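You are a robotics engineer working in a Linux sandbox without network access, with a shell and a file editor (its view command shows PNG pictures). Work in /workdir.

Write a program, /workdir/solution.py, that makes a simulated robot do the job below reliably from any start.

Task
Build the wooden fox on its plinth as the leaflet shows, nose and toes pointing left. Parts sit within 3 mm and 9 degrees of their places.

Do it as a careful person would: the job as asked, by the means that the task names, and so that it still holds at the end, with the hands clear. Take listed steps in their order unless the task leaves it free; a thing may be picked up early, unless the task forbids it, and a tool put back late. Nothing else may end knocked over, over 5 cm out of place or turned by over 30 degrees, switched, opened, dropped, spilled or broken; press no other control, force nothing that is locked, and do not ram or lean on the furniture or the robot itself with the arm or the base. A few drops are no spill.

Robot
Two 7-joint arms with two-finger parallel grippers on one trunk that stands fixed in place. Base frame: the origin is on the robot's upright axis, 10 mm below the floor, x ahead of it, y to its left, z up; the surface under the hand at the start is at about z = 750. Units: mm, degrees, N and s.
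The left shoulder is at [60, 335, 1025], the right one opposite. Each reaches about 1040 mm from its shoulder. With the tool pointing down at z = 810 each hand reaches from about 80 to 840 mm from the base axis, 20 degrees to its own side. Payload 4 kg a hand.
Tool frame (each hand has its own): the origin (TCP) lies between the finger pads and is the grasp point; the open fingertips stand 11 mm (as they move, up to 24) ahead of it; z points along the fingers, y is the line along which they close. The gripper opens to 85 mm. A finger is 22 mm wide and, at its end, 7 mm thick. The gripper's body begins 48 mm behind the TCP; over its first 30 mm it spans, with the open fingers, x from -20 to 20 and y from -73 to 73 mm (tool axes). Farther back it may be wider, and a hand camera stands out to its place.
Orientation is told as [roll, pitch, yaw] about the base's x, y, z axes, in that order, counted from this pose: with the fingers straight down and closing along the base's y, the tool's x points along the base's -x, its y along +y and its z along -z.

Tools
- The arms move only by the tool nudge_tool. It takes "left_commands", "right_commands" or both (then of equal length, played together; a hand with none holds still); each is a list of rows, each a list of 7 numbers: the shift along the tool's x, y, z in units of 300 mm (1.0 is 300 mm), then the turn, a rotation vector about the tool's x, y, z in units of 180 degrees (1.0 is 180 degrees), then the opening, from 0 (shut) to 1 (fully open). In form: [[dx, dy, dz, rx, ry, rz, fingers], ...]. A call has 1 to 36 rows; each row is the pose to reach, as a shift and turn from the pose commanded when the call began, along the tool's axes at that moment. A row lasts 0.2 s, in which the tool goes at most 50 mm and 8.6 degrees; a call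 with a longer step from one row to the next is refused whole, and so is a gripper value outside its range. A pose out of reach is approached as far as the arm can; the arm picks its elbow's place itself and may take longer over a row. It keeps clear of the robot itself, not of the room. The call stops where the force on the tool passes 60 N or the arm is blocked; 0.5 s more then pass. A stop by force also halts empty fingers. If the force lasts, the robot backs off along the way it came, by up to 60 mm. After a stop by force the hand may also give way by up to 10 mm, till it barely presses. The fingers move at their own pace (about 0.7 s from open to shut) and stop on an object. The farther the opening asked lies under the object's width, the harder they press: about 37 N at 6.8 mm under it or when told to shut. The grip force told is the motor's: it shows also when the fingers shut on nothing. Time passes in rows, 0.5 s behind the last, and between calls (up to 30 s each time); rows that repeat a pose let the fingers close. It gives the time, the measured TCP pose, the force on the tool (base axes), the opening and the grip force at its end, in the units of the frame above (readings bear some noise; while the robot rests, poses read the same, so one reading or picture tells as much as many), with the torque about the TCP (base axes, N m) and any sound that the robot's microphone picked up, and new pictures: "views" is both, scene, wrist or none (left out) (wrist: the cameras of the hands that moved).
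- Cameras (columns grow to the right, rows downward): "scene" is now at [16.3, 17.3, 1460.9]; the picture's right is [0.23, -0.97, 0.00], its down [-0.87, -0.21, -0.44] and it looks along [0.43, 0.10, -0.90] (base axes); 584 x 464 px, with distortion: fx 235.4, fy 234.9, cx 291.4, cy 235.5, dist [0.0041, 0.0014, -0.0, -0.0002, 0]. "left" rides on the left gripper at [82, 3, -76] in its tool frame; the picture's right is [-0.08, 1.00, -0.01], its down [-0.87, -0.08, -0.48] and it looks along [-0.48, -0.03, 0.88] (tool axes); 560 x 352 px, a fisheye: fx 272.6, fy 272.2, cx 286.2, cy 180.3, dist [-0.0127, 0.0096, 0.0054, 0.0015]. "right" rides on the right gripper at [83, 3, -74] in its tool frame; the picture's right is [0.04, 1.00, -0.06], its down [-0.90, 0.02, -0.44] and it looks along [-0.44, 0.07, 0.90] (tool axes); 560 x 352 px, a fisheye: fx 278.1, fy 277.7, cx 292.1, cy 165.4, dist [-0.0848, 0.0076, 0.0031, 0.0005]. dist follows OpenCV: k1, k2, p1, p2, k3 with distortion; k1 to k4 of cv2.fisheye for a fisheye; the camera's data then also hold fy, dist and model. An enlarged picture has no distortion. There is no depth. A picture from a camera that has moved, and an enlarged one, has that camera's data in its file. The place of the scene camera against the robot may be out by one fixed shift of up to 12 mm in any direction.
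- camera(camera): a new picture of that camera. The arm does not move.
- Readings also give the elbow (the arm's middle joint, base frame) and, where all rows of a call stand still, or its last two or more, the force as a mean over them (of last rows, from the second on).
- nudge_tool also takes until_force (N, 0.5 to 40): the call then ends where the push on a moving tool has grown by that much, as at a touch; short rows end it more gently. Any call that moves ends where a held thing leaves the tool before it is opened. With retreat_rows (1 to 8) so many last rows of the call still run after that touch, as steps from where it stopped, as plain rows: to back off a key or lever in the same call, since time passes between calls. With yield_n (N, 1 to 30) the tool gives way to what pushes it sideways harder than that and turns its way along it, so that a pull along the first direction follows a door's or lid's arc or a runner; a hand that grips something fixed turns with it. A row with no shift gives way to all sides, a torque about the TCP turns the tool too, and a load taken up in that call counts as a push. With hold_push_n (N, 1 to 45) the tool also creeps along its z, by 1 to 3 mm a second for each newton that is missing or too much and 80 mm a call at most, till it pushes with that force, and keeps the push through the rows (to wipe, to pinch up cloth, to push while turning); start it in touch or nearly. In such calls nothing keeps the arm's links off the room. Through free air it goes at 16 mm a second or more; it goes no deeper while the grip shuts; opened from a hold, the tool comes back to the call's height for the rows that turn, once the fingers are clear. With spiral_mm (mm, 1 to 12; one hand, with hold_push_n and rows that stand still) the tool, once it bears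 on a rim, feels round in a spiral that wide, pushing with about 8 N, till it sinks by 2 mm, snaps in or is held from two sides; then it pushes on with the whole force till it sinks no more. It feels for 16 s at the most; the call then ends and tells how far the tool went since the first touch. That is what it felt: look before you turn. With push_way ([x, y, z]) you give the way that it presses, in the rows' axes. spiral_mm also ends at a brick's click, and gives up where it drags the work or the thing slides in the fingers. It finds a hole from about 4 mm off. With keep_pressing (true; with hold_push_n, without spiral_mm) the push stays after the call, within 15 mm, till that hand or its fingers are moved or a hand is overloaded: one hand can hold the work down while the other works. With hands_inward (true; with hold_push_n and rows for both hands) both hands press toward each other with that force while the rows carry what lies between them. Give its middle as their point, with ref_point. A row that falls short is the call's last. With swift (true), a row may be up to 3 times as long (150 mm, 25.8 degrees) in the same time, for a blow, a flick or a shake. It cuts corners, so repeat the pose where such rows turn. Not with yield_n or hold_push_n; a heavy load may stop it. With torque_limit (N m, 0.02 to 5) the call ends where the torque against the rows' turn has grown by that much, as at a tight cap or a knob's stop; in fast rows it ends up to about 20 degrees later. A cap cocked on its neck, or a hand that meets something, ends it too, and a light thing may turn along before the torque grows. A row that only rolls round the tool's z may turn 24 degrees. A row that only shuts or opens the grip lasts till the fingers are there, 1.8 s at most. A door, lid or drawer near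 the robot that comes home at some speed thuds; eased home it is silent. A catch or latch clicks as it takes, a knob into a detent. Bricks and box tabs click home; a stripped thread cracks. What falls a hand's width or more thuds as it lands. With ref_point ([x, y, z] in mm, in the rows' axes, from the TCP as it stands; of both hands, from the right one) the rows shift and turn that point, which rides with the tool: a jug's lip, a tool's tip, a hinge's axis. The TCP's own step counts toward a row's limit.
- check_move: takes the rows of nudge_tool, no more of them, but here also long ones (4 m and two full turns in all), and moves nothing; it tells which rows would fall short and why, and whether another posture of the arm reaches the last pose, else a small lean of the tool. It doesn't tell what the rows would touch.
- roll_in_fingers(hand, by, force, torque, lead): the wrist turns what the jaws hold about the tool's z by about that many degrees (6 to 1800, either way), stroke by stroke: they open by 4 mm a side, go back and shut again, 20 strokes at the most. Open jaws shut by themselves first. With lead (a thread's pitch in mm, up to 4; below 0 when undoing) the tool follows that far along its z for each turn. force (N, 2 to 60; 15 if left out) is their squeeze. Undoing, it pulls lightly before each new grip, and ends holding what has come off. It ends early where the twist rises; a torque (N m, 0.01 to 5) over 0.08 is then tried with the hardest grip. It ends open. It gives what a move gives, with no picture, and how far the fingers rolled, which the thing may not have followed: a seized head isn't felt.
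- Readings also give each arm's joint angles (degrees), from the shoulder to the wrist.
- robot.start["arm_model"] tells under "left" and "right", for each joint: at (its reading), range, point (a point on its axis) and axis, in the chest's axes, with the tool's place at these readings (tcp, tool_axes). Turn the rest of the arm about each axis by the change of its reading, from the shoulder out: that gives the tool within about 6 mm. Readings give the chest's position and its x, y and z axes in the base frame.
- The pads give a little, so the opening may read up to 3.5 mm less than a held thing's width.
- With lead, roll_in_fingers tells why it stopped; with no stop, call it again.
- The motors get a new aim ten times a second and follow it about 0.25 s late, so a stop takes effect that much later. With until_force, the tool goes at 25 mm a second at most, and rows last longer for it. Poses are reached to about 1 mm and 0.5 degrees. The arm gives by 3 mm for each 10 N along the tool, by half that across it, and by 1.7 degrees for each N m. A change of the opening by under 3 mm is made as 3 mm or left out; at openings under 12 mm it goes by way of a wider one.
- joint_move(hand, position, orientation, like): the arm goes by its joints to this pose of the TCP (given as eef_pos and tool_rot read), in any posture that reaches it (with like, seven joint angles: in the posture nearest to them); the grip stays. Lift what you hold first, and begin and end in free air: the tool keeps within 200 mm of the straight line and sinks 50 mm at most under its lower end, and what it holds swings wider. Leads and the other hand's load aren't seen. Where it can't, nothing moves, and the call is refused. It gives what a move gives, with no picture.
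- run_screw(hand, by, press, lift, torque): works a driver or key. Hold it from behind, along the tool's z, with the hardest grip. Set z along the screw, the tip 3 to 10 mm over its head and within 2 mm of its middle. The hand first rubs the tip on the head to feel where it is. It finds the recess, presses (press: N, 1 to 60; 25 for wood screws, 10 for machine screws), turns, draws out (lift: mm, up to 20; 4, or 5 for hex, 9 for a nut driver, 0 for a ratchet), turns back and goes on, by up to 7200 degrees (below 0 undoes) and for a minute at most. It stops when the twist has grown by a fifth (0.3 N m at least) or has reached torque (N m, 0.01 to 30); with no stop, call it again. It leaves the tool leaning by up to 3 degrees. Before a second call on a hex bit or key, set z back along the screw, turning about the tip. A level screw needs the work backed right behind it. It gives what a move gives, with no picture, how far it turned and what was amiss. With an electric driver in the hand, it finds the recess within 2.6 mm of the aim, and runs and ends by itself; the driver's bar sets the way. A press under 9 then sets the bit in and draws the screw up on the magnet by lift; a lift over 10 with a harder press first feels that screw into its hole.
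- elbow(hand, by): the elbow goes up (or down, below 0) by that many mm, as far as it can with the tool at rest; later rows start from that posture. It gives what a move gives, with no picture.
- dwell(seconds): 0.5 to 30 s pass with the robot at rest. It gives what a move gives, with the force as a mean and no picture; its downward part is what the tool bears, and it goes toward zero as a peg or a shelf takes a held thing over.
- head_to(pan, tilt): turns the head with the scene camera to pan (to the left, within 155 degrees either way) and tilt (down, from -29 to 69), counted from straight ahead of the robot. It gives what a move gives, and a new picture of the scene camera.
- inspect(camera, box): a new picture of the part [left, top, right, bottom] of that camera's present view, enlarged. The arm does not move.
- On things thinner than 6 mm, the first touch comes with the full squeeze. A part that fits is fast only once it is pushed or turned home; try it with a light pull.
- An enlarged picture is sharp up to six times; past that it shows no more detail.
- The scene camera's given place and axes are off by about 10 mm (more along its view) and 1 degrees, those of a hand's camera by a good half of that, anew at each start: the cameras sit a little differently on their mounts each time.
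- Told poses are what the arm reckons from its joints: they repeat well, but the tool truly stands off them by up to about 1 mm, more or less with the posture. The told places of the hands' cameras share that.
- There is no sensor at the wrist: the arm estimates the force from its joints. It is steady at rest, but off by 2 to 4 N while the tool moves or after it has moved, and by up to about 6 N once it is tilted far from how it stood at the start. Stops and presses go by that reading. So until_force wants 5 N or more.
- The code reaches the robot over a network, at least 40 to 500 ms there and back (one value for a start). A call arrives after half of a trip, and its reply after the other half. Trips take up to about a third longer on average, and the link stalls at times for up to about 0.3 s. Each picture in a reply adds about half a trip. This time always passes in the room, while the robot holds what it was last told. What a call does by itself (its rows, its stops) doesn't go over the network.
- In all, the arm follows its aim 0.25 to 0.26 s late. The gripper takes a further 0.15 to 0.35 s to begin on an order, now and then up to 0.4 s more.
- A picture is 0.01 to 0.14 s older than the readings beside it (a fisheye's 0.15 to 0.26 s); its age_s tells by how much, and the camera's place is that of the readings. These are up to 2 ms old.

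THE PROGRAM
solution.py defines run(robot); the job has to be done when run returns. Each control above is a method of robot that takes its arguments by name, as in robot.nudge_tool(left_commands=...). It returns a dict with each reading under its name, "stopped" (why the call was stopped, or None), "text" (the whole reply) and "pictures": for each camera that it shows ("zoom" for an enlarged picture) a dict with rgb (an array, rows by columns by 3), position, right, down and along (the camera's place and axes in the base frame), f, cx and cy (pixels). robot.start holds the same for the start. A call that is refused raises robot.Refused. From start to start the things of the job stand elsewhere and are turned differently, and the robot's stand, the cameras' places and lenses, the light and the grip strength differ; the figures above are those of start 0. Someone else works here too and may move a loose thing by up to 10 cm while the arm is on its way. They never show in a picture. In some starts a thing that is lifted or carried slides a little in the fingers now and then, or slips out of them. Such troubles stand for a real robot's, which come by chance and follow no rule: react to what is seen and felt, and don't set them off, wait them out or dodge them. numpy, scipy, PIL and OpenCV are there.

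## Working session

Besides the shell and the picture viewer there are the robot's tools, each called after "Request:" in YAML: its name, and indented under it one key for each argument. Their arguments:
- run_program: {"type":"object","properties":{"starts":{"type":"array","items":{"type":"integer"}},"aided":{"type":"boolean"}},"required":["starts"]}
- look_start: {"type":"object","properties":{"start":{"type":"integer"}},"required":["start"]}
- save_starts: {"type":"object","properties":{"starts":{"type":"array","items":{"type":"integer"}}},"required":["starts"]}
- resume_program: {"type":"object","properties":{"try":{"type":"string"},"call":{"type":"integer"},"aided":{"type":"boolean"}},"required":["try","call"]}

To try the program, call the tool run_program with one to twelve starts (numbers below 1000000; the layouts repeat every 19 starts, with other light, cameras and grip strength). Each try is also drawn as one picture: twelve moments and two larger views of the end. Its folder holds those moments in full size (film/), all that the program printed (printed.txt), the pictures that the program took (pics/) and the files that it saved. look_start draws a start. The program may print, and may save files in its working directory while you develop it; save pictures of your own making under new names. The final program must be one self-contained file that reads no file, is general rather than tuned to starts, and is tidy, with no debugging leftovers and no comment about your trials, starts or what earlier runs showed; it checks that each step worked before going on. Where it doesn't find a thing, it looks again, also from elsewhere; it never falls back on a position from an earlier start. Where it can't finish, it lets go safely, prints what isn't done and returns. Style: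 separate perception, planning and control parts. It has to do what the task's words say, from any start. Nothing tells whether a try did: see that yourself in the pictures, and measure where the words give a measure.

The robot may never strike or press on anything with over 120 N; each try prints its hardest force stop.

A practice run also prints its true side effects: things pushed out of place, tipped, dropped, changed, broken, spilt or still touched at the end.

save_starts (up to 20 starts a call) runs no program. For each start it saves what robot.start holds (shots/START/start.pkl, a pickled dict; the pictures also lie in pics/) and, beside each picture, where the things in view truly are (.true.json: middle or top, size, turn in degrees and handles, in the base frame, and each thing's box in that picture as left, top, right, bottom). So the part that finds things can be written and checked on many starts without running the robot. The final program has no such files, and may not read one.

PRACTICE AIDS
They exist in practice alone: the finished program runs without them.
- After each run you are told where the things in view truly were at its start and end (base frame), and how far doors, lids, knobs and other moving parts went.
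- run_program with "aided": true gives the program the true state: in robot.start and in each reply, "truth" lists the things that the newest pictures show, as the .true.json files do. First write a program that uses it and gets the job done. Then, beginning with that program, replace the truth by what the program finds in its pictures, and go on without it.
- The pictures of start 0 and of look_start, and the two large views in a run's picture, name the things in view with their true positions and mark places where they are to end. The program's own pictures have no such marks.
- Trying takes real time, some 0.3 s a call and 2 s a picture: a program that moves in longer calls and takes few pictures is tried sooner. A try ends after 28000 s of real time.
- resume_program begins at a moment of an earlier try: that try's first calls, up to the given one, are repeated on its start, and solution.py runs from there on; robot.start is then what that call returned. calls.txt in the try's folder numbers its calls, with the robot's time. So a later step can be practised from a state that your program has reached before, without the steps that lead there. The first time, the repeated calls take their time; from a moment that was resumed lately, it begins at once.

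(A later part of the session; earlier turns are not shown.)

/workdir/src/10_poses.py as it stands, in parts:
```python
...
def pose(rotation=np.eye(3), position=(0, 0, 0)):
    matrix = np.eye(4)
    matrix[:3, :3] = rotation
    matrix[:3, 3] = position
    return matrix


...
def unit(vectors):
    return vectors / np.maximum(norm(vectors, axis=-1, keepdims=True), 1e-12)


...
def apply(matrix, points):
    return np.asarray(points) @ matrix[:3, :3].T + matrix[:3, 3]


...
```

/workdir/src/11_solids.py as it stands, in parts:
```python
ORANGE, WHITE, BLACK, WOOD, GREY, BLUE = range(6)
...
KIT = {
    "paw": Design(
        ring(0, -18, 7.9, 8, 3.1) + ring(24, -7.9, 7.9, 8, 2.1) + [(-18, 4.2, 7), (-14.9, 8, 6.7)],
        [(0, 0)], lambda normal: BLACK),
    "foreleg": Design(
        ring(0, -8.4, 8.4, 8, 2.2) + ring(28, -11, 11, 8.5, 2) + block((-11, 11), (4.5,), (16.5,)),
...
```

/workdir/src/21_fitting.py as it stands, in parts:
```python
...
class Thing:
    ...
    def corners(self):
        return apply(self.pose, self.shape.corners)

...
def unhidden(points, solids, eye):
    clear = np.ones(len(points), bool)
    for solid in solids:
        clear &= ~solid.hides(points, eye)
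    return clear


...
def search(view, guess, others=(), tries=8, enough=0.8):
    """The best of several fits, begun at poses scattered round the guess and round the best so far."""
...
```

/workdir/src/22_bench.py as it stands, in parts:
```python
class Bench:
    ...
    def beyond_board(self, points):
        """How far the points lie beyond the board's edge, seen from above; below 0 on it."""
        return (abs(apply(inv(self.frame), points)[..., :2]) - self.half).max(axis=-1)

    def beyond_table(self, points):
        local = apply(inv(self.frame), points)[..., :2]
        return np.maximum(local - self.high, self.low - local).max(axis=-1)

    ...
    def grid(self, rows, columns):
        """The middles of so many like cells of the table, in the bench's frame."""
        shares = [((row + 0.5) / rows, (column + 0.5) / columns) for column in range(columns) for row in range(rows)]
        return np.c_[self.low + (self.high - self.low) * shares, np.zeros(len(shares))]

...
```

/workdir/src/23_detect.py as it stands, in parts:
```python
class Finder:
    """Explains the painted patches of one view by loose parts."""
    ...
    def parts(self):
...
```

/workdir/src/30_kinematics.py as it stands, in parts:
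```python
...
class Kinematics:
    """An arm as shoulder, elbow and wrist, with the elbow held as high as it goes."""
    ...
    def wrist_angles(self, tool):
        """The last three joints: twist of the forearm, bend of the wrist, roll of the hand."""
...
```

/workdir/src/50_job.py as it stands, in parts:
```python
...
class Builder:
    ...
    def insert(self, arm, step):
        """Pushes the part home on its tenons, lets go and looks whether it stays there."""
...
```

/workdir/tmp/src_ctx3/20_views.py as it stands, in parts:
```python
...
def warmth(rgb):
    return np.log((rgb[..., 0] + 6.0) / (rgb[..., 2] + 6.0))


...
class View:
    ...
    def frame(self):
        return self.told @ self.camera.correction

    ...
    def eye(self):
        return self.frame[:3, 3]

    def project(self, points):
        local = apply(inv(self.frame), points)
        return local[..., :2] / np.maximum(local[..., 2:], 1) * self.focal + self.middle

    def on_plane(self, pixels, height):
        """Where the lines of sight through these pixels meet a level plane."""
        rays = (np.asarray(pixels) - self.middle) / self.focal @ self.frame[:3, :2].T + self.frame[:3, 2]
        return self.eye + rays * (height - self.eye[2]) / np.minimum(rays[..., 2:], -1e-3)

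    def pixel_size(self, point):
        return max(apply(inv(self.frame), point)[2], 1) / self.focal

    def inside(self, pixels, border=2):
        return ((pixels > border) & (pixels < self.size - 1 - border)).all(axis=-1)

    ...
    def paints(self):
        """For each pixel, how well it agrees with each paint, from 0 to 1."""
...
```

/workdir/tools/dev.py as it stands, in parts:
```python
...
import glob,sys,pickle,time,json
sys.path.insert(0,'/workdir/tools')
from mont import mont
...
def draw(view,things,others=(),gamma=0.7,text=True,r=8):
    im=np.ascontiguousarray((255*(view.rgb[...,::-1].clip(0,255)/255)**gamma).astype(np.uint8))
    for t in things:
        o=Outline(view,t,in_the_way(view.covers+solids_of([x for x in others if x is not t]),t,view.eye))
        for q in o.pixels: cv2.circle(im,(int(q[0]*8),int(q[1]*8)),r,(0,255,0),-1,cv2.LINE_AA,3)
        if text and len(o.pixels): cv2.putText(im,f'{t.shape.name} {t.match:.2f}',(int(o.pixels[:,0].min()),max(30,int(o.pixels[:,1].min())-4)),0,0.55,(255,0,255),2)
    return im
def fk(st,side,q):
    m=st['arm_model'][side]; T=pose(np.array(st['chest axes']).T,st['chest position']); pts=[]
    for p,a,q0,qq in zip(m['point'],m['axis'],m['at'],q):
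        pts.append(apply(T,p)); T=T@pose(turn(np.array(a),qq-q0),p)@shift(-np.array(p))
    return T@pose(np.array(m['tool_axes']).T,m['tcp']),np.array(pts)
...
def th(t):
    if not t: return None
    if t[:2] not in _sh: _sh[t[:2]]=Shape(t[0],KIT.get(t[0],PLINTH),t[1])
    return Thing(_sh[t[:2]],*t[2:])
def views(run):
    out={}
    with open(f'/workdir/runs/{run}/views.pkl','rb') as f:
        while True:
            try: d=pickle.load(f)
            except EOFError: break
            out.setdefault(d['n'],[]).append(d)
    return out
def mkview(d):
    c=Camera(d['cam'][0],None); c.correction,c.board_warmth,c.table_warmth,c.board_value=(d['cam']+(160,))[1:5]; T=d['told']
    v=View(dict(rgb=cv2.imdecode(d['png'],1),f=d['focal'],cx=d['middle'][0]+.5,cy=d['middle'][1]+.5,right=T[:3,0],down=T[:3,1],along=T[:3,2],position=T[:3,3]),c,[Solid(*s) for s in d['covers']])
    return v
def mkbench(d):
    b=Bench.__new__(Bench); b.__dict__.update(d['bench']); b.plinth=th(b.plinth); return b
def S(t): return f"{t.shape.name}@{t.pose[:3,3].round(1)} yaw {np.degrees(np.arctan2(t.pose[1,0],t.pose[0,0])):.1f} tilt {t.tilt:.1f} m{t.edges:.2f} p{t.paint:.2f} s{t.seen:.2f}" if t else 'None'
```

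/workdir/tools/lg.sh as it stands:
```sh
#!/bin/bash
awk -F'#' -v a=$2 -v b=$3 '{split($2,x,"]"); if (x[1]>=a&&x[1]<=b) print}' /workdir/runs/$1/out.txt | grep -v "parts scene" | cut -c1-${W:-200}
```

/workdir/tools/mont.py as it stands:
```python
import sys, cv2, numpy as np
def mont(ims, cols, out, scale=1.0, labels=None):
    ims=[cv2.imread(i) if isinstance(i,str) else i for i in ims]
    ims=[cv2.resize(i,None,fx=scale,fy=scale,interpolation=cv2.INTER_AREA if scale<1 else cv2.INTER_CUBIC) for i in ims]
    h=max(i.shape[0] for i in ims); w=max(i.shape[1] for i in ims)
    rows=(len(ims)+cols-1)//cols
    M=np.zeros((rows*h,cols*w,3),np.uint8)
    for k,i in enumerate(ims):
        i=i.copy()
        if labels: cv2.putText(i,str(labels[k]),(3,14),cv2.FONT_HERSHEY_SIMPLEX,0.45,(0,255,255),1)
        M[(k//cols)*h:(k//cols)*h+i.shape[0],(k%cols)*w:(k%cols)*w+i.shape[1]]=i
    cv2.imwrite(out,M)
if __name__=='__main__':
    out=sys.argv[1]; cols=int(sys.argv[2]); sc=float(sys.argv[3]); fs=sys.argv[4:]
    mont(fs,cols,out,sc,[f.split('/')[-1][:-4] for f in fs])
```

View /workdir/tmp/a.png

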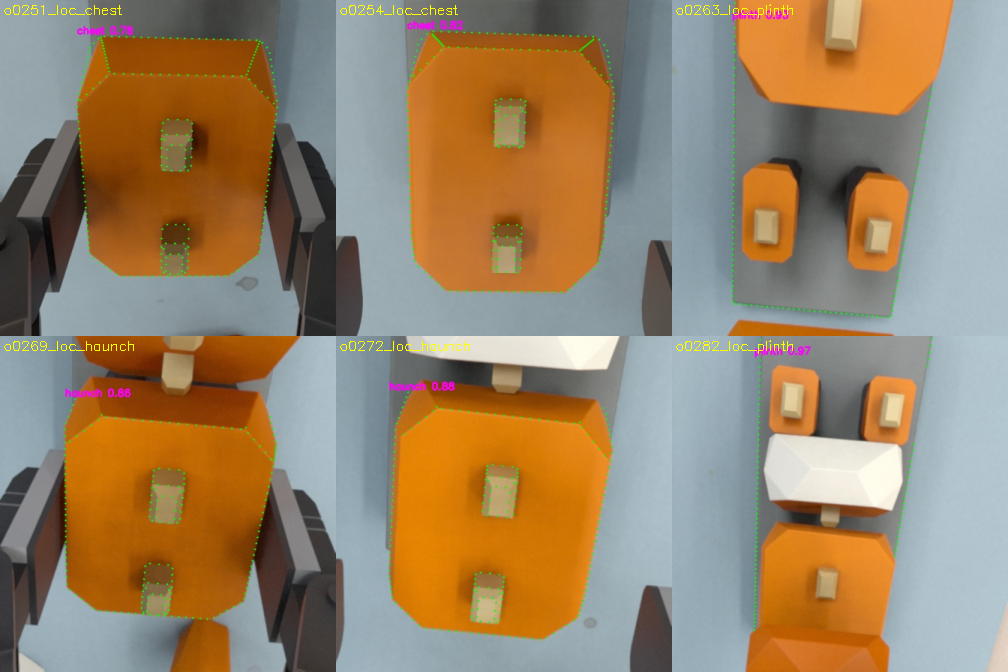

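```bash
cd /workdir && export W=175; tools/lg.sh 016_start0 180 214| grep "chest\|ROCK"; grep -h -B1 -A1 ROCK runs/016_start{4,7}/out.txt | cut -c1-150; grep -h "ROCK" runs/016_start0/out.txt;  grep -h -B3 "left the tool" runs/016_start{3,7}/out.txt | grep -v TROUBLE | cut -c1-130; grep -h "blocked" -A1 runs/016_start{4,7,11}/out.txt | grep FOLLOW | head -6 | cut -c1-200
```

```text
[362 356 #193] STEP chest (0, 0)
[362 356 #193]  plan ('left', 'chest@[506.4 389.3 749.7] yaw -150.0 tilt 0.5 m0.80 p0.93 s1.00', ([ 8., 0., 25., 1., 1., 180.]), (50.0), 64, ([ 346., -0., 758., -0., -0., -160
[376 364 #197]  parts left chest@[498.4 393.6 758.1] yaw 30.1 tilt 0.1 m0.63 p0.91 s1.00
[376 364 #197]  plan ('left', 'chest@[498.4 393.6 758.1] yaw 30.1 tilt 0.1 m0.63 p0.91 s1.00', ([ 4., 0., 23., 0., 0., 0.]), (50.0), 64, None)
[380 367 #199]  locate chest@[498.4 393.6 758.2] yaw 30.1 tilt 0.1 m0.59 p0.84 s1.00 miss [ 0.04 -0.06 0.09 0. -0.05 0.05]
[396 387 #206]  locate chest@[513.1 -11.6 850.9] yaw -91.0 tilt 1.3 m0.49 p0.80 s0.99 miss [ 0.23 -0.59 0.3 0. 1.27 0. ]
[406 405 #210]  ROCK [ 2.02 -1.98 8.51] [-0.1, -1.0, 14.7]
[410 415 #211]  ROCK [ 1.92 -1.88 8.41] [-0.2, 0.0, 13.8]
[127 145 #82]  feel [ 0.1 -0.34 6.38] F [-4.2, -2.8, 12.2] q [36 59 -5 56 5 65 46]
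[131 151 #83]  ROCK [-0.2 -0.44 -0.02] [-0.8, 0.4, 2.5]
[131 153 #84]  locate paw@[568.8 62.4 759.4] yaw -94.1 tilt 0.2 m0.73 p0.97 s0.90 miss [ 0.05 0.19 0.06 0.02 0.12 -0. ]
--
[132 141 #83]  feel [0.32 0.69 5.9 ] F [0.4, -3.2, 10.7] q [39 49 4 76 -3 55 55]
[136 148 #84]  ROCK [-0.08 -0.51 -0.1 ] [1.2, -0.6, 1.0]
[136 149 #85]  locate paw@[516.9 17.8 772.2] yaw -90.0 tilt 0.2 m0.70 p0.93 s0.89 miss [ 0.64 0.12 0.21 -0.01 -0.3 0.03]
[127 143 #62]  ROCK [ 0.05 -0.89 0.36] [-1.0, -0.9, 3.6]
[229 241 #117]  ROCK [ 0.12 -0.13 0.69] [-2.5, -1.4, 2.7]
[406 405 #210]  ROCK [ 2.02 -1.98 8.51] [-0.1, -1.0, 14.7]
[410 415 #211]  ROCK [ 1.92 -1.88 8.41] [-0.2, 0.0, 13.8]
[425 443 #220]  ROCK [ 1.25 -1.98 7.93] [-1.4, 0.2, 14.8]
[429 454 #221]  ROCK [ 1.65 -2.18 7.83] [0.4, 0.6, 15.5]
[385 356 #199]  locate chest@[ 413.2 -369.8 748.9] yaw -43.4 tilt 0.2 m0.88 p0.98 s1.00 miss [ 0.26 -0.24 0.54 0.01 0.05 -0.01]
[389 358 #200]  feel [-0.3 0.21 -0.28] F [-1.9, 0.1, -3.6] q [-27 41 -22 114 14 37 134]
[391 361 #201]  fingers 0 54.9 27.8 F [-1.7, -0.3, -4.0]
[394 365 #202]  stopped: stopped in row 12 (right hand): the held thing left the tool; the commanded pose is now the measured one
[394 365 #202]  FOLLOW right stopped in row 12 (right hand): the held thing left the tool [ -40.91 -106.26 -5.43] [ 514.5 -121.1 8
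--
[429 401 #220]  locate chest@[ 498.8 -144.9 748.6] yaw -68.6 tilt 0.2 m0.87 p0.98 s1.00 miss [ 0.05 0.06 0.22 0.03 0.01 -0. ]
[432 403 #221]  feel [-0.1 -0.01 -0.33] F [-1.1, -2.0, -2.4] q [ 16 44 -10 100 11 37 80]
[434 406 #222]  fingers 0 54.9 27.6 F [-2.4, 0.4, -0.6]
[436 408 #223]  stopped: stopped in row 5 (right hand): the held thing left the tool; the commanded pose is now the measured one
[436 408 #223]  FOLLOW right stopped in row 5 (right hand): the held thing left the tool; [ -43.32 -109.6 -7.06] [ 511.7 -119.9 86
--
[239 247 #149]  locate foreleg@[475. 354.6 753.3] yaw -108.3 tilt 0.1 m0.88 p0.93 s1.00 miss [ 0.03 -0. 0.05 0.01 0.04 -0.04]
[241 248 #150]  feel [-0.51 0.24 -0.49] F [-0.4, -1.5, 1.0] q [ 25 42 43 113 -42 43 -28]
[243 250 #151]  fingers 0 16.1 20.4 F [-0.4, -1.5, 1.3]
[245 252 #152]  stopped: stopped in row 7 (left hand): the held thing left the tool; the commanded pose is now the measured one
[245 252 #152]  FOLLOW left stopped in row 7 (left hand): the held thing left the tool; [-27.17 240.2 -27.36] [489.8 223.8 851.8] 
[665 649 #424]  FOLLOW right stopped in row 20 (right hand): the arm was blocked (upper a [ 5.65 3.97 11.7 ] [ 412.2 -382.2 968.3] [-62 33 -80 108 35 70 78] [-1.5, 0.7, 1.1] 
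[667 650 #425]  FOLLOW right stopped in row 5 (right hand): the arm was blocked (upper ar [-152.77 13.4 14.5 ] [ 435.8 -386.8 971.1] [-58 32 -76 104 35 70 82] [-0.4, -0.2, 2.5] 
[834 802 #490]  FOLLOW right stopped in row 21 (right hand): the arm was blocked (upper a [3.12 4.49 5.33] [ 389.4 -441.1 972. ] [-74 42 -93 109 44 78 78] [2.7, -0.2, 0.6] 
[836 804 #491]  FOLLOW right stopped in row 4 (right hand): the arm was blocked (upper ar [-156.96 2.05 5.63] [ 403.8 -442.8 972.3] [-72 40 -89 107 43 76 82] [2.0, 0.1, 1.2] 
[1027 895 #528]  FOLLOW right stopped in row 14 (right hand): the arm was blocked (upper a [85.36 -2.73 49.36] [ 359.8 -332.2 1020.8] [-71 25 -96 109 26 75 -12] [0.7, 1.7, 0.5] 
[1030 897 #529]  FOLLOW right stopped in row 4 (right hand): the arm was blocked (upper ar [-77.23 -3.81 48.86] [ 364. -335. 1020.3] [-70 22 -94 109 26 74 -5] [0.3, 0.5, 0.8] 
```

```bash
cd /workdir && ls runs/016_start4 | grep -v "^o0" ; sed -n 50,53p runs/016_start4/calls.txt | cut -c1-200; python3 - <<'E'
import sys; sys.path.insert(0,'/workdir/tools')
from dev import *
import re
st=pickle.load(open('shots/4/start.pkl','rb'))
print(st['arm_model']['right']['range'])
import matplotlib; matplotlib.use('Agg'); import matplotlib.pyplot as plt
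fig,ax=plt.subplots(1,2,figsize=(11,4.5))
for f in glob.glob('runs/01[56]*/out.txt'):
    side=None
    for l in open(f):
        m=re.search(r"plan \('(\w+)'",l)
        if m: side=m.group(1)
        m=re.search(r'feel.* q \[(.*)\]',l)
        if m and side:
            q=np.array(m.group(1).split(),float); T,p=fk(st,side,q); k=Kinematics(st,side)
            line=unit(p[5]-p[1]); up=unit(Z-line[2]*line); lat=np.cross(up,line); e=p[3]-p[1]
            sw=np.degrees(np.arctan2(e@lat,e@up))
            ax[side=='right'].plot(k.wrist_angles(T)[2],sw,'.',c='b')
for a,n in zip(ax,('left','right')): a.set_title(n+' swivel(+left) vs roll'); a.grid()
plt.tight_layout(); plt.savefig('tmp/a.png',dpi=70)
E
```

```text
calls.txt
end.pkl
film
film.png
out.txt
pics
printed.txt
solution.py
views.pkl
50 80.4 s inspect
51 83.8 s nudge_tool
52 83.9 s inspect
53 86.5 s nudge_tool
[[-175.0, 175.0], [-126.0, 126.0], [-175.0, 175.0], [2.0, 145.0], [-175.0, 175.0], [-117.0, 117.0], [-175.0, 175.0]]Traceback (most recent call last):
  File "<stdin>", line 6, in <module>
ModuleNotFoundError: No module named 'matplotlib'
```

```bash
cd /workdir && python3 - <<'E'
import sys; sys.path.insert(0,'/workdir/tools')
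from dev import *
import re
st=pickle.load(open('shots/4/start.pkl','rb'))
R={'left':[], 'right':[]}
for f in glob.glob('runs/01[56]*/out.txt'):
    side=None
    for l in open(f):
        m=re.search(r"plan \('(\w+)'",l)
        if m: side=m.group(1)
        m=re.search(r'feel.* q \[(.*)\]',l)
        if m and side:
            q=np.array(m.group(1).split(),float); T,p=fk(st,side,q); k=Kinematics(st,side)
            line=unit(p[5]-p[1]); up=unit(Z-line[2]*line); lat=np.cross(up,line); e=p[3]-p[1]
            sw=np.degrees(np.arctan2(e@lat,e@up))
            R[side].append((k.wrist_angles(T)[2],sw,p[3][1],T[1,3]))
for s,r in R.items():
    r=np.array(r); print(s)
    for lo in range(-180,180,45):
        x=r[(r[:,0]>=lo)&(r[:,0]<lo+45)]
        if len(x): print('  roll',lo,len(x),'swivel',np.percentile(x[:,1],[0,25,50,75,100]).round(),'elbow y',x[:,2].min().round(),x[:,2].max().round())
E
```

```text
left
  roll -180 17 swivel [-48. -36. -31. -25.  10.] elbow y -70.0 634.0
  roll -135 69 swivel [-52. -35. -29. -21.  -2.] elbow y -13.0 281.0
  roll -90 18 swivel [-27. -21. -18. -15.   6.] elbow y 47.0 320.0
  roll -45 16 swivel [-29. -17. -13.  -3.   5.] elbow y 44.0 483.0
  roll 0 13 swivel [-10.   9.  13.  25.  37.] elbow y 44.0 420.0
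  roll 45 6 swivel [ 2. 12. 29. 33. 44.] elbow y 157.0 385.0
  roll 90 9 swivel [ 3. 14. 28. 30. 31.] elbow y 49.0 518.0
  roll 135 11 swivel [ 9. 12. 18. 35. 52.] elbow y 169.0 546.0
right
  roll -180 5 swivel [-39. -38. -35. -15. -10.] elbow y -460.0 -186.0
  roll -135 6 swivel [-28. -26. -26. -20.   2.] elbow y -399.0 -65.0
  roll -90 74 swivel [-44. -18. -13. -10.  22.] elbow y -414.0 -37.0
  roll -45 6 swivel [-13. -10.  -2.   6.   7.] elbow y -276.0 -75.0
  roll 0 11 swivel [ 6.  9. 12. 14. 23.] elbow y -314.0 -25.0
  roll 45 9 swivel [ 5. 12. 15. 23. 28.] elbow y -303.0 -52.0
  roll 90 5 swivel [24. 31. 35. 40. 47.] elbow y -101.0 13.0
  roll 135 24 swivel [11. 27. 28. 28. 43.] elbow y -125.0 17.0
```

```bash
cd /workdir && cat > tools/evalfind.py <<'E'
"""evalfind.py scene|hand rerun(0/1) runs... : Finder results against the truth at the start"""
import sys; sys.path.insert(0,'/workdir/tools')
from dev import *
import re, multiprocessing as mp
cv2.setNumThreads(1)
def truth(start):
    f=glob.glob(f'/workdir/shots/{start}/pics/*scene.true.json')
    out=[]
    for t in json.load(open(f[0]))['things']:
        out.append((next(k for k in ('paw','foreleg','thigh','chest','haunch','neck','head','ear','tail','back') if k in t['name'].split()),np.array(t['centre']),t['yaw'],t['tilt']))
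    return out
def picks(run):
    out=[]; last=None
    for l in open(f'/workdir/runs/{run}/out.txt'):
        m=re.search(r'#(\d+)\] +locate (\w+)@\[([^\]]*)\]',l)
        if m: last=(int(m.group(1)),m.group(2),np.array(m.group(3).split(),float))
        if ' fingers ' in l and last: out.append(last)
    return out
def boxc(t): return apply(t.pose,(t.shape.corners.min(0)+t.shape.corners.max(0))/2)
def finder(d):
    v=mkview(d); b=mkbench(d); sc=b.plinth.shape.scale
    return Finder(v,[th((n,sc,np.eye(4))).shape for n in KIT],b,[th(t) for t in d['built']],[th(t) for t in d['hints']])
def one(a):
    run,kind,rerun=a; T=truth(run.split('start')[1]); P=picks(run); res=[]; seen=set()
    for n,ds in views(run).items():
        for d in ds:
            if d['kind']!='find' or (d['cam'][0]=='scene')!=(kind=='scene'): continue
            key=tuple((d['told'][:3,3]/15).round())+tuple((d['told'][:3,2]*10).round())
            if key in seen or n>int(__import__('os').environ.get('MAXN',420)): continue
            seen.add(key)
            v=mkview(d); t0=time.time(); F=finder(d).parts() if rerun else [th(t) for t in d['result']]; dt=time.time()-t0
            res.append(('time',dt)); used=set()
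            for name,c,yaw,tilt in T:
                if any(k<n and nm==name and norm((p-c)[:2])<30 for k,nm,p in P): continue
                near=[f for f in F if norm((boxc(f)-c)[:2])<14]; used|=set(near)
                if not v.inside(v.project(c),(th((name,1,np.eye(4))).shape.radius+3)/v.pixel_size(c)) or not unhidden(c[None],v.covers,v.eye)[0]: continue
                if not near: res.append(('miss',run,n,name,c)); continue
                f=near[0]; dy=(np.degrees(np.arctan2(f.pose[1,0],f.pose[0,0]))-yaw+180)%360-180
                if f.shape.reversible: dy=(dy+90)%180-90
                e=boxc(f)-c
                k='name' if f.shape.name!=name else 'turn' if abs(f.tilt-tilt)>10 or (tilt<45 and abs(dy)>12) else 'place' if norm(e)>(3.5 if kind!='scene' else 12) else 'ok'
                res.append((k,run,n,name,f.shape.name,round(float(f.match),2),round(dy),round(f.tilt),tilt,e.round(1)))
            for f in F:
                if f not in used and f.shape.name!='tip': res.append(('extra',run,n,S(f)))
    return res
if __name__=='__main__':
    with mp.Pool(2) as p: R=sum(p.map(one,[(r.split('/')[-1],sys.argv[1],int(sys.argv[2])) for r in sys.argv[3:]],1),[])
    from collections import Counter
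    print(Counter(r[0] for r in R),'sec/view',np.mean([r[1] for r in R if r[0]=='time']).round(1),'ok match pct 1,5,25,50',np.percentile([r[5] for r in R if r[0]=='ok'],[1,5,25,50]))
    for r in sorted((r for r in R if r[0] not in('ok','time')),key=lambda r:r[0])[:int(__import__('os').environ.get('N',60))]: print(*r)
E
python3 tools/evalfind.py hand 0 runs/015* runs/016*
```

```text
Counter({'time': 399, 'ok': 210, 'extra': 34, 'miss': 10, 'place': 6, 'turn': 1}) sec/view 0.0 ok match pct 1,5,25,50 [0.6  0.7  0.8  0.85]
extra 015_start0 144 foreleg@[342.3 177.3 758.5] yaw -39.9 tilt 0.2 m0.93 p0.89 s1.00
extra 015_start0 146 foreleg@[341.8 176.7 758.5] yaw -40.0 tilt 0.1 m0.90 p0.92 s1.00
extra 015_start1 222 chest@[569.  541.1 741.8] yaw -151.6 tilt 0.1 m0.71 p0.98 s0.72
extra 015_start1 224 chest@[569.4 540.8 742.2] yaw -151.6 tilt 0.1 m0.87 p0.95 s1.00
extra 015_start11 99 paw@[261.8  -8.9 747. ] yaw -140.1 tilt 0.0 m0.84 p0.93 s1.00
extra 015_start11 132 paw@[261.5  -8.1 747.1] yaw -144.7 tilt 0.1 m0.84 p0.94 s1.00
extra 015_start11 136 paw@[261.3  -7.5 746.9] yaw -144.4 tilt 0.0 m0.84 p0.91 s1.00
extra 015_start7 372 paw@[384.6 -28.9 753.8] yaw 66.6 tilt 0.0 m0.85 p0.94 s1.00
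extra 015_start7 386 paw@[514.9  10.1 780.7] yaw -142.9 tilt 90.0 m0.82 p0.99 s0.97
extra 016_start0 233 chest@[510.7 400.8 757.8] yaw -149.4 tilt 0.6 m0.79 p0.97 s1.00
extra 016_start0 235 chest@[510.3 401.1 758. ] yaw -149.4 tilt 0.1 m0.88 p0.94 s1.00
extra 016_start11 103 paw@[262.5  -8.7 746.3] yaw -139.6 tilt 0.1 m0.83 p0.92 s1.00
extra 016_start11 215 paw@[511.2 414.  746.4] yaw 60.1 tilt 0.1 m0.82 p0.92 s1.00
extra 016_start11 253 foreleg@[301.5   4.9 746.7] yaw -140.4 tilt 0.0 m0.94 p0.95 s1.00
extra 016_start11 255 foreleg@[301.6   4.9 746.9] yaw 39.7 tilt 0.1 m0.92 p0.96 s1.00
extra 016_start2 252 back@[536.3 233.6 740.5] yaw 55.0 tilt 0.1 m0.87 p0.99 s1.00
extra 016_start3 205 chest@[ 499.2 -144.7  747. ] yaw -69.0 tilt 0.1 m0.63 p0.96 s1.00
extra 016_start3 218 chest@[ 498.7 -144.9  748.4] yaw -68.6 tilt 0.2 m0.85 p0.97 s1.00
extra 016_start3 239 chest@[ 482.7 -149.5  748.4] yaw -71.0 tilt 0.2 m0.85 p0.97 s1.00
extra 016_start3 360 ear@[427.2   2.3 748.5] yaw 79.8 tilt 0.0 m0.80 p0.94 s1.00
extra 016_start4 231 chest@[586.6  52.9 812.9] yaw -94.1 tilt 11.5 m0.89 p0.97 s1.00
extra 016_start7 155 foreleg@[482.6 298.6 760. ] yaw 87.2 tilt 82.6 m0.81 p0.98 s1.00
extra 016_start7 168 foreleg@[482.9 298.8 761. ] yaw -106.5 tilt 81.2 m0.77 p0.98 s1.00
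extra 016_start7 179 foreleg@[411.4   3.2 753. ] yaw 40.2 tilt 0.1 m0.86 p0.95 s1.00
extra 016_start7 181 foreleg@[411.9   3.1 753.2] yaw -139.6 tilt 0.1 m0.89 p0.95 s1.00
extra 016_start7 325 back@[646.7 127.1 753.1] yaw 111.5 tilt 0.1 m0.85 p0.99 s0.95
extra 016_start7 327 back@[646.7 126.6 752.9] yaw 111.5 tilt 0.0 m0.87 p0.99 s0.99
extra 016_start7 331 back@[647.  126.3 752.7] yaw 111.5 tilt 0.1 m0.81 p0.99 s1.00
extra 016_start7 333 back@[646.2 126.2 752.8] yaw -68.4 tilt 0.1 m0.82 p0.99 s0.99
extra 016_start7 380 tail@[549.8 -16.6 819.3] yaw 23.9 tilt 153.2 m0.61 p0.85 s0.55
extra 016_start7 387 back@[646.6 127.4 753. ] yaw -68.5 tilt 0.1 m0.76 p0.99 s0.87
extra 016_start7 389 back@[646.4 127.1 753. ] yaw 111.5 tilt 0.0 m0.82 p0.98 s0.94
extra 016_start7 393 back@[646.4 127.2 753. ] yaw -68.4 tilt 0.1 m0.82 p0.99 s1.00
extra 016_start7 395 back@[646.  126.9 752.7] yaw -68.5 tilt 0.1 m0.85 p0.99 s1.00
miss 015_start1 222 chest [500. 493. 761.]
miss 015_start7 386 neck [453. 116. 769.]
miss 016_start11 162 paw [292. 483. 746.]
miss 016_start11 178 paw [292. 483. 746.]
miss 016_start4 328 back [647. 218. 750.]
miss 016_start4 384 back [647. 218. 750.]
miss 016_start4 390 back [647. 218. 750.]
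miss 016_start7 323 neck [453. 116. 769.]
miss 016_start7 329 neck [453. 116. 769.]
miss 016_start7 391 neck [453. 116. 769.]
place 016_start0 363 ear ear 0.85 1 1 0 [-1.9  0.6 -3.4]
place 016_start0 369 ear ear 0.83 0 0 0 [-2.3 -2.8 -4.6]
place 016_start0 388 ear ear 0.7 -1 1 0 [-1.8  0.5 -3.4]
place 016_start11 139 thigh thigh 0.83 1 0 0 [ 0.8 -2.1 -2.7]
place 016_start11 189 paw paw 0.6 2 89 90 [ 1.2 -0.9  6.7]
place 016_start2 406 ear ear 0.84 -1 0 0 [ 1.8  2.2 -4.1]
turn 016_start0 197 chest chest 0.63 -180 0 0 [-3.7 -1.5 -0.1]
```

```bash
cd /workdir && python3 tools/mont.py tmp/a.png 3 0.6 runs/015_start7/o0386* runs/016_start7/o0323* runs/016_start11/o0162* runs/016_start11/o0178* runs/016_start11/o0189* runs/016_start0/o0197*; MAXN=60 python3 tools/evalfind.py scene 0 runs/016*
```

```text
Counter({'time': 6, 'ok': 6, 'place': 1}) sec/view 0.2 ok match pct 1,5,25,50 [0.68 0.69 0.71 0.74]
place 016_start0 39 ear ear 0.71 0 3 0 [-12.3   5.9   0.8]
```

View /workdir/tmp/a.png

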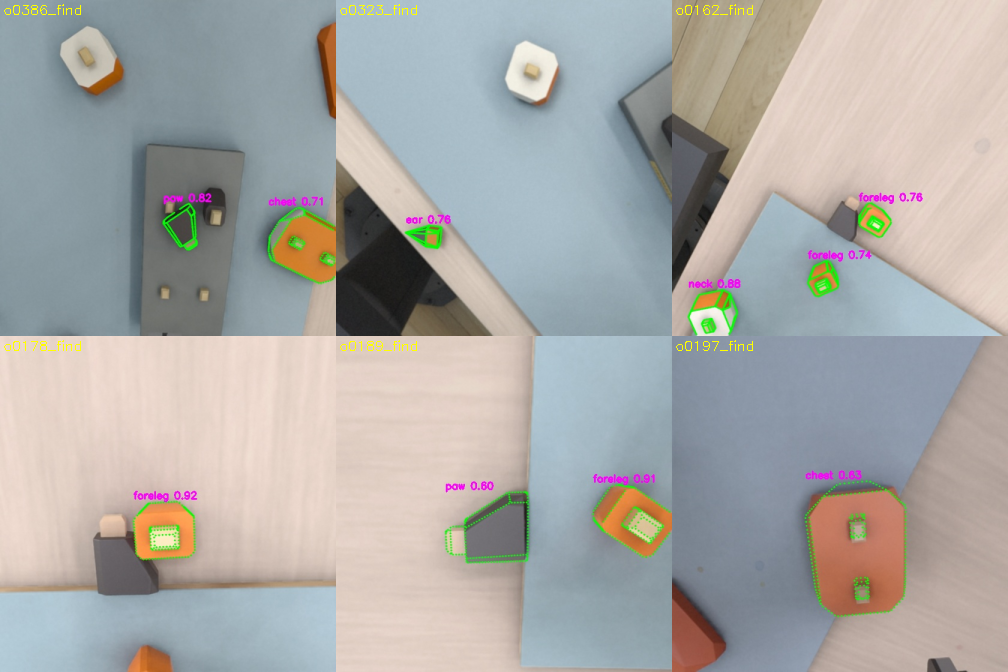

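```bash
cd /workdir && sed -i "s/key=tuple((d\['told'\]\[:3,3\]\/15).round())+/key=tuple(d['middle'].round(-1))+tuple((d['told'][:3,3]\/15).round())+/" tools/evalfind.py && cat > tools/dbg.py <<'E'
import sys; sys.path.insert(0,'/workdir/tools')
from evalfind import *
ims=[]
for a in sys.argv[1:]:
    run,n=a.split(':'); d=[x for x in views(run)[int(n)] if x['kind']=='find'][0]; F=finder(d); print('==',a,np.round(d['cam'][2:],2))
    of=F._fit
    def f(g,*a,**k):
        r=of(g,*a,**k); L.append(f'{r.shape.name}/{r.tilt:.0f}/{r.edges:.2f}/{r.paint:.2f}'); return r
    F._fit=f; oe=F._explain
    def e(p):
        global L; L=[]; r=oe(p); print('  patch',np.argwhere(p).mean(0)[::-1].round(),round(p.sum()*F.pixel**2),'->',S(r)); 
        if not r or r.match<.7: print('     ',' '.join(L[:22]))
        return r
    F._explain=e; R=F.parts()
    ims+=[np.vstack([cv2.resize(x,(300,300)) for x in (draw(F.view,R,R),(F.paints[...,::-1]*np.where(F.blind,90,255)[...,None]).astype(np.uint8))])]
cv2.imwrite('/workdir/tmp/a.png',np.hstack(ims))
E
python3 tools/dbg.py 015_start7:386 016_start11:178 016_start11:189 016_start0:197
```

```text
== 015_start7:386 [ -0.21   0.2  138.2 ]
  patch [507. 409.] 2574 -> chest@[628.3 -11.4 753.9] yaw -24.2 tilt 0.2 m0.71 p0.94 s0.79
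  patch [309. 368.] 833 -> paw@[514.9  10.1 780.7] yaw -142.9 tilt 90.0 m0.82 p0.99 s0.97
  patch [548. 106.] 803 -> None
      back/1/0.94/0.94 back/1/0.96/0.93 back/11/0.73/0.98 back/1/0.96/0.98 back/5/0.65/0.98
  patch [179. 134.] 341 -> None
      neck/0/0.86/0.43 neck/0/0.86/0.43 neck/11/0.47/0.28 neck/1/0.64/0.26 neck/11/0.35/0.24 neck/0/0.86/0.43 neck/11/0.47/0.28 neck/1/0.64/0.26 neck/11/0.35/0.24
  patch [333. 343.] 160 -> None
      paw/170/0.25/0.95 paw/88/0.35/0.88 paw/122/0.21/0.86 paw/11/0.21/0.70 ear/6/0.13/0.88 ear/9/0.26/0.93 ear/9/0.31/0.90 paw/95/0.35/0.86 paw/10/0.25/0.94 paw/174/0.38/0.94 paw/13/0.20/0.73 ear/2/0.33/0.82 ear/93/0.27/0.71 ear/92/0.31/0.76
== 016_start11:178 [ -0.24   0.2  172.7 ]
  patch [236. 358.] 1007 -> foreleg@[308.3 494.  737.9] yaw -177.9 tilt 0.2 m0.92 p0.97 s1.00
  patch [205. 388.] 525 -> None
      paw/86/0.41/0.95 paw/84/0.46/0.94 paw/86/0.39/0.90 paw/87/0.37/0.95 paw/107/0.26/0.86 ear/12/0.39/0.72 ear/27/0.32/0.73 ear/19/0.25/0.82 paw/82/0.41/0.94 paw/80/0.50/0.94 paw/82/0.37/0.85 paw/84/0.41/0.94 paw/80/0.36/0.90 paw/85/0.47/0.92 paw/66/0.32/0.90 paw/90/0.39/0.97 ear/12/0.31/0.87 ear/12/0.40/0.73 ear/14/0.35/0.91 paw/80/0.49/0.94 paw/80/0.46/0.86 paw/81/0.45/0.93
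  patch [251. 542.] 147 -> None
      foreleg/1/0.82/0.97 foreleg/1/0.82/0.97 foreleg/1/0.56/0.96 foreleg/1/0.82/0.97 foreleg/6/0.59/0.93
== 016_start11:189 [ -0.24   0.2  172.7 ]
  patch [272. 324.] 647 -> paw@[288.5 465.3 752.6] yaw -178.2 tilt 88.7 m0.60 p0.82 s1.00
      paw/85/0.28/0.73 paw/86/0.23/0.78 paw/89/0.59/0.83 paw/93/0.34/0.78 paw/99/0.36/0.81 ear/19/0.23/0.74 ear/21/0.38/0.68 ear/18/0.19/0.70 paw/89/0.60/0.83 paw/98/0.42/0.82 paw/83/0.35/0.74 paw/99/0.37/0.81 paw/102/0.37/0.78 paw/94/0.23/0.72 paw/36/0.44/0.69 paw/99/0.36/0.81 ear/19/0.25/0.70 ear/25/0.25/0.66 ear/24/0.37/0.68 paw/89/0.60/0.82 paw/98/0.42/0.82 paw/84/0.35/0.74
  patch [493. 303.] 525 -> foreleg@[299.9 426.6 746.8] yaw 59.6 tilt 0.1 m0.91 p0.94 s0.96
== 016_start0:197 [ -0.24   0.19 121.63]
  patch [310. 357.] 2875 -> chest@[498.4 393.6 758.1] yaw 30.1 tilt 0.1 m0.63 p0.91 s1.00
      chest/7/0.19/0.72 chest/2/0.60/0.97 back/15/0.34/0.92 back/11/0.34/0.91 haunch/6/0.46/0.96 haunch/9/0.36/0.95 haunch/1/0.58/0.97 chest/2/0.61/0.97 chest/2/0.60/0.97 chest/10/0.18/0.66 chest/0/0.63/0.91 chest/7/0.19/0.77 back/15/0.34/0.92 back/15/0.34/0.92 chest/2/0.60/0.97 haunch/1/0.59/0.97 back/22/0.45/0.91 haunch/5/0.44/0.95 back/7/0.37/0.92 chest/0/0.63/0.91 chest/22/0.19/0.67 chest/2/0.60/0.97
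  patch [ 34. 496.] 905 -> None
      back/1/0.51/0.99 back/6/0.54/1.00 back/3/0.49/0.99 back/3/0.54/0.99 back/7/0.46/1.00 tail/5/0.13/0.66 tail/6/0.26/0.69 tail/69/0.25/0.97 tail/6/0.15/0.67 haunch/100/0.16/0.49 thigh/78/0.33/0.87 thigh/102/0.17/0.95 back/1/0.92/0.97 back/4/0.49/0.99 back/1/0.92/0.98 back/3/0.52/0.99
```

View /workdir/tmp/a.png

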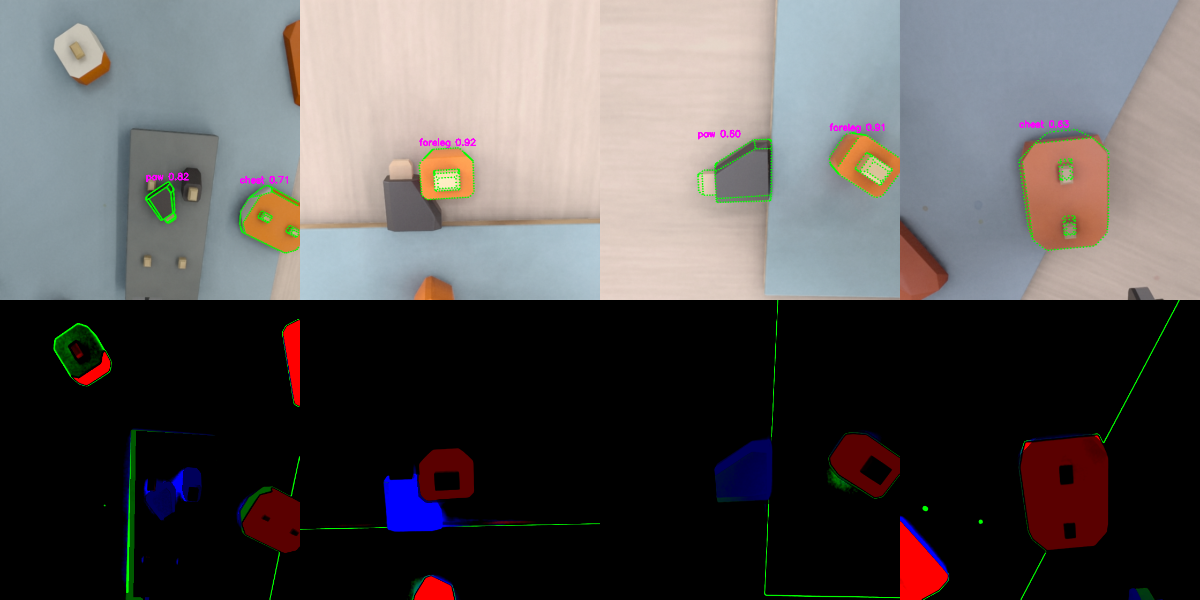

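```bash
cd /workdir && cat > tmp/col.py <<'E'
import sys; sys.path.insert(0,'/workdir/tools')
from evalfind import *
from collections import defaultdict
for run in sys.argv[1:]:
    run=run.split('/')[-1]; A=defaultdict(lambda:defaultdict(list))
    for n,ds in views(run).items():
        for d in ds:
            if d['kind']!='find' or n>420: continue
            v=mkview(d); b=mkbench(d); a=A[d['cam'][0]]; a['set']=d['cam'][2:4]
            px=np.mgrid[4:v.size[0]:8,4:v.size[1]:8].reshape(2,-1).T; P=v.on_plane(px,b.height); bb=b.beyond_board(P); w=warmth(v.rgb[px[:,1],px[:,0]]); val=v.rgb[px[:,1],px[:,0]].max(1)
            t=(bb>10)&(b.beyond_table(P)<-5)
            if t.sum()>300: a['table'].append(np.median(w[t]))
            if (bb<-20).sum()>600: a['board'].append(np.percentile(w[bb<-20],35))
            for r in map(th,d['result']):
                if r.shape.name in('neck','tip') and r.match>.65:
                    p=apply(r.pose,r.shape.face_points); f=np.einsum('ij,ij->i',r.shape.face_normals@r.pose[:3,:3].T,unit(v.eye-p)); q=v.project(p); k=(f>.4)&(r.shape.face_paints==WHITE)&v.inside(q); q=q[k].astype(int)
                    a['white'].append(np.median(warmth(v.rgb[q[:,1],q[:,0]])))
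    print(run,'half',b.half.round(),b.frame[:2,3].round())
    for c,a in A.items(): print('   ',c,np.round(a['set'],2),*[f"{k} {np.percentile(a[k],[0,50,100]).round(2)}" for k in('board','white','table') if a[k]])
E
python3 tmp/col.py runs/016*
```

```text
016_start0 half [162. 387.] [455.   1.]
    scene [-0.27  0.16] board [-0.29 -0.28 -0.27] white [-0.01 -0.    0.  ] table [0.14 0.16 0.17]
    right [-0.22  0.21] board [-0.23 -0.22 -0.21] white [0.05 0.06 0.1 ] table [0.03 0.23 0.23]
    left [-0.24  0.19] board [-0.25 -0.24 -0.23] table [0.18 0.19 0.21]
016_start11 half [167. 379.] [389.  86.]
    scene [-0.21  0.23] board [-0.22 -0.21 -0.2 ] white [0.   0.06 0.06] table [0.21 0.24 0.24]
    left [-0.24  0.2 ] board [-0.24 -0.23 -0.23] white [0.   0.03 0.07] table [0.19 0.2  0.21]
    right [-0.24  0.19] board [-0.24 -0.23 -0.23] white [0.04 0.04 0.05] table [0.21 0.21 0.24]
016_start2 half [156. 393.] [479.  14.]
    scene [-0.33  0.16] board [-0.34 -0.33 -0.32] white [-0.04 -0.04 -0.02] table [0.15 0.16 0.17]
    left [-0.31  0.18] board [-0.32 -0.31 -0.29] white [0.   0.02 0.03] table [0.17 0.18 0.19]
    right [-0.34  0.15] board [-0.36 -0.34 -0.33] white [-0.05 -0.02  0.  ] table [0.15 0.16 0.17]
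016_start3 half [163. 391.] [510.   6.]
    scene [-0.18  0.16] board [-0.19 -0.19 -0.17] white [0.02 0.03 0.03] table [0.15 0.17 0.17]
    left [-0.19  0.15] board [-0.2  -0.19 -0.18] white [0.03 0.03 0.06] table [0.15 0.16 0.18]
    right [-0.2   0.14] board [-0.21 -0.2  -0.2 ] white [0.02 0.03 0.03] table [0.14 0.15 0.16]
016_start4 half [167. 401.] [539.  23.]
    scene [-0.22  0.23] board [-0.24 -0.24 -0.23] white [-0.01  0.08  0.09] table [0.24 0.25 0.25]
    left [-0.17  0.29] board [-0.17 -0.17 -0.16] white [0.13 0.15 0.18] table [0.31 0.32 0.32]
    right [-0.18  0.28] board [-0.18 -0.17 -0.16] white [0.08 0.14 0.16] table [0.3  0.31 0.33]
016_start7 half [158. 388.] [492. -22.]
    scene [-0.19  0.22] board [-0.2  -0.19 -0.18] white [0.06 0.06 0.12] table [0.21 0.23 0.24]
    left [-0.23  0.18] board [-0.24 -0.24 -0.22] table [0.17 0.18 0.2 ]
    right [-0.21  0.2 ] board [-0.22 -0.21 -0.19] white [0.07 0.09 0.1 ] table [0.21 0.22 0.23]
```

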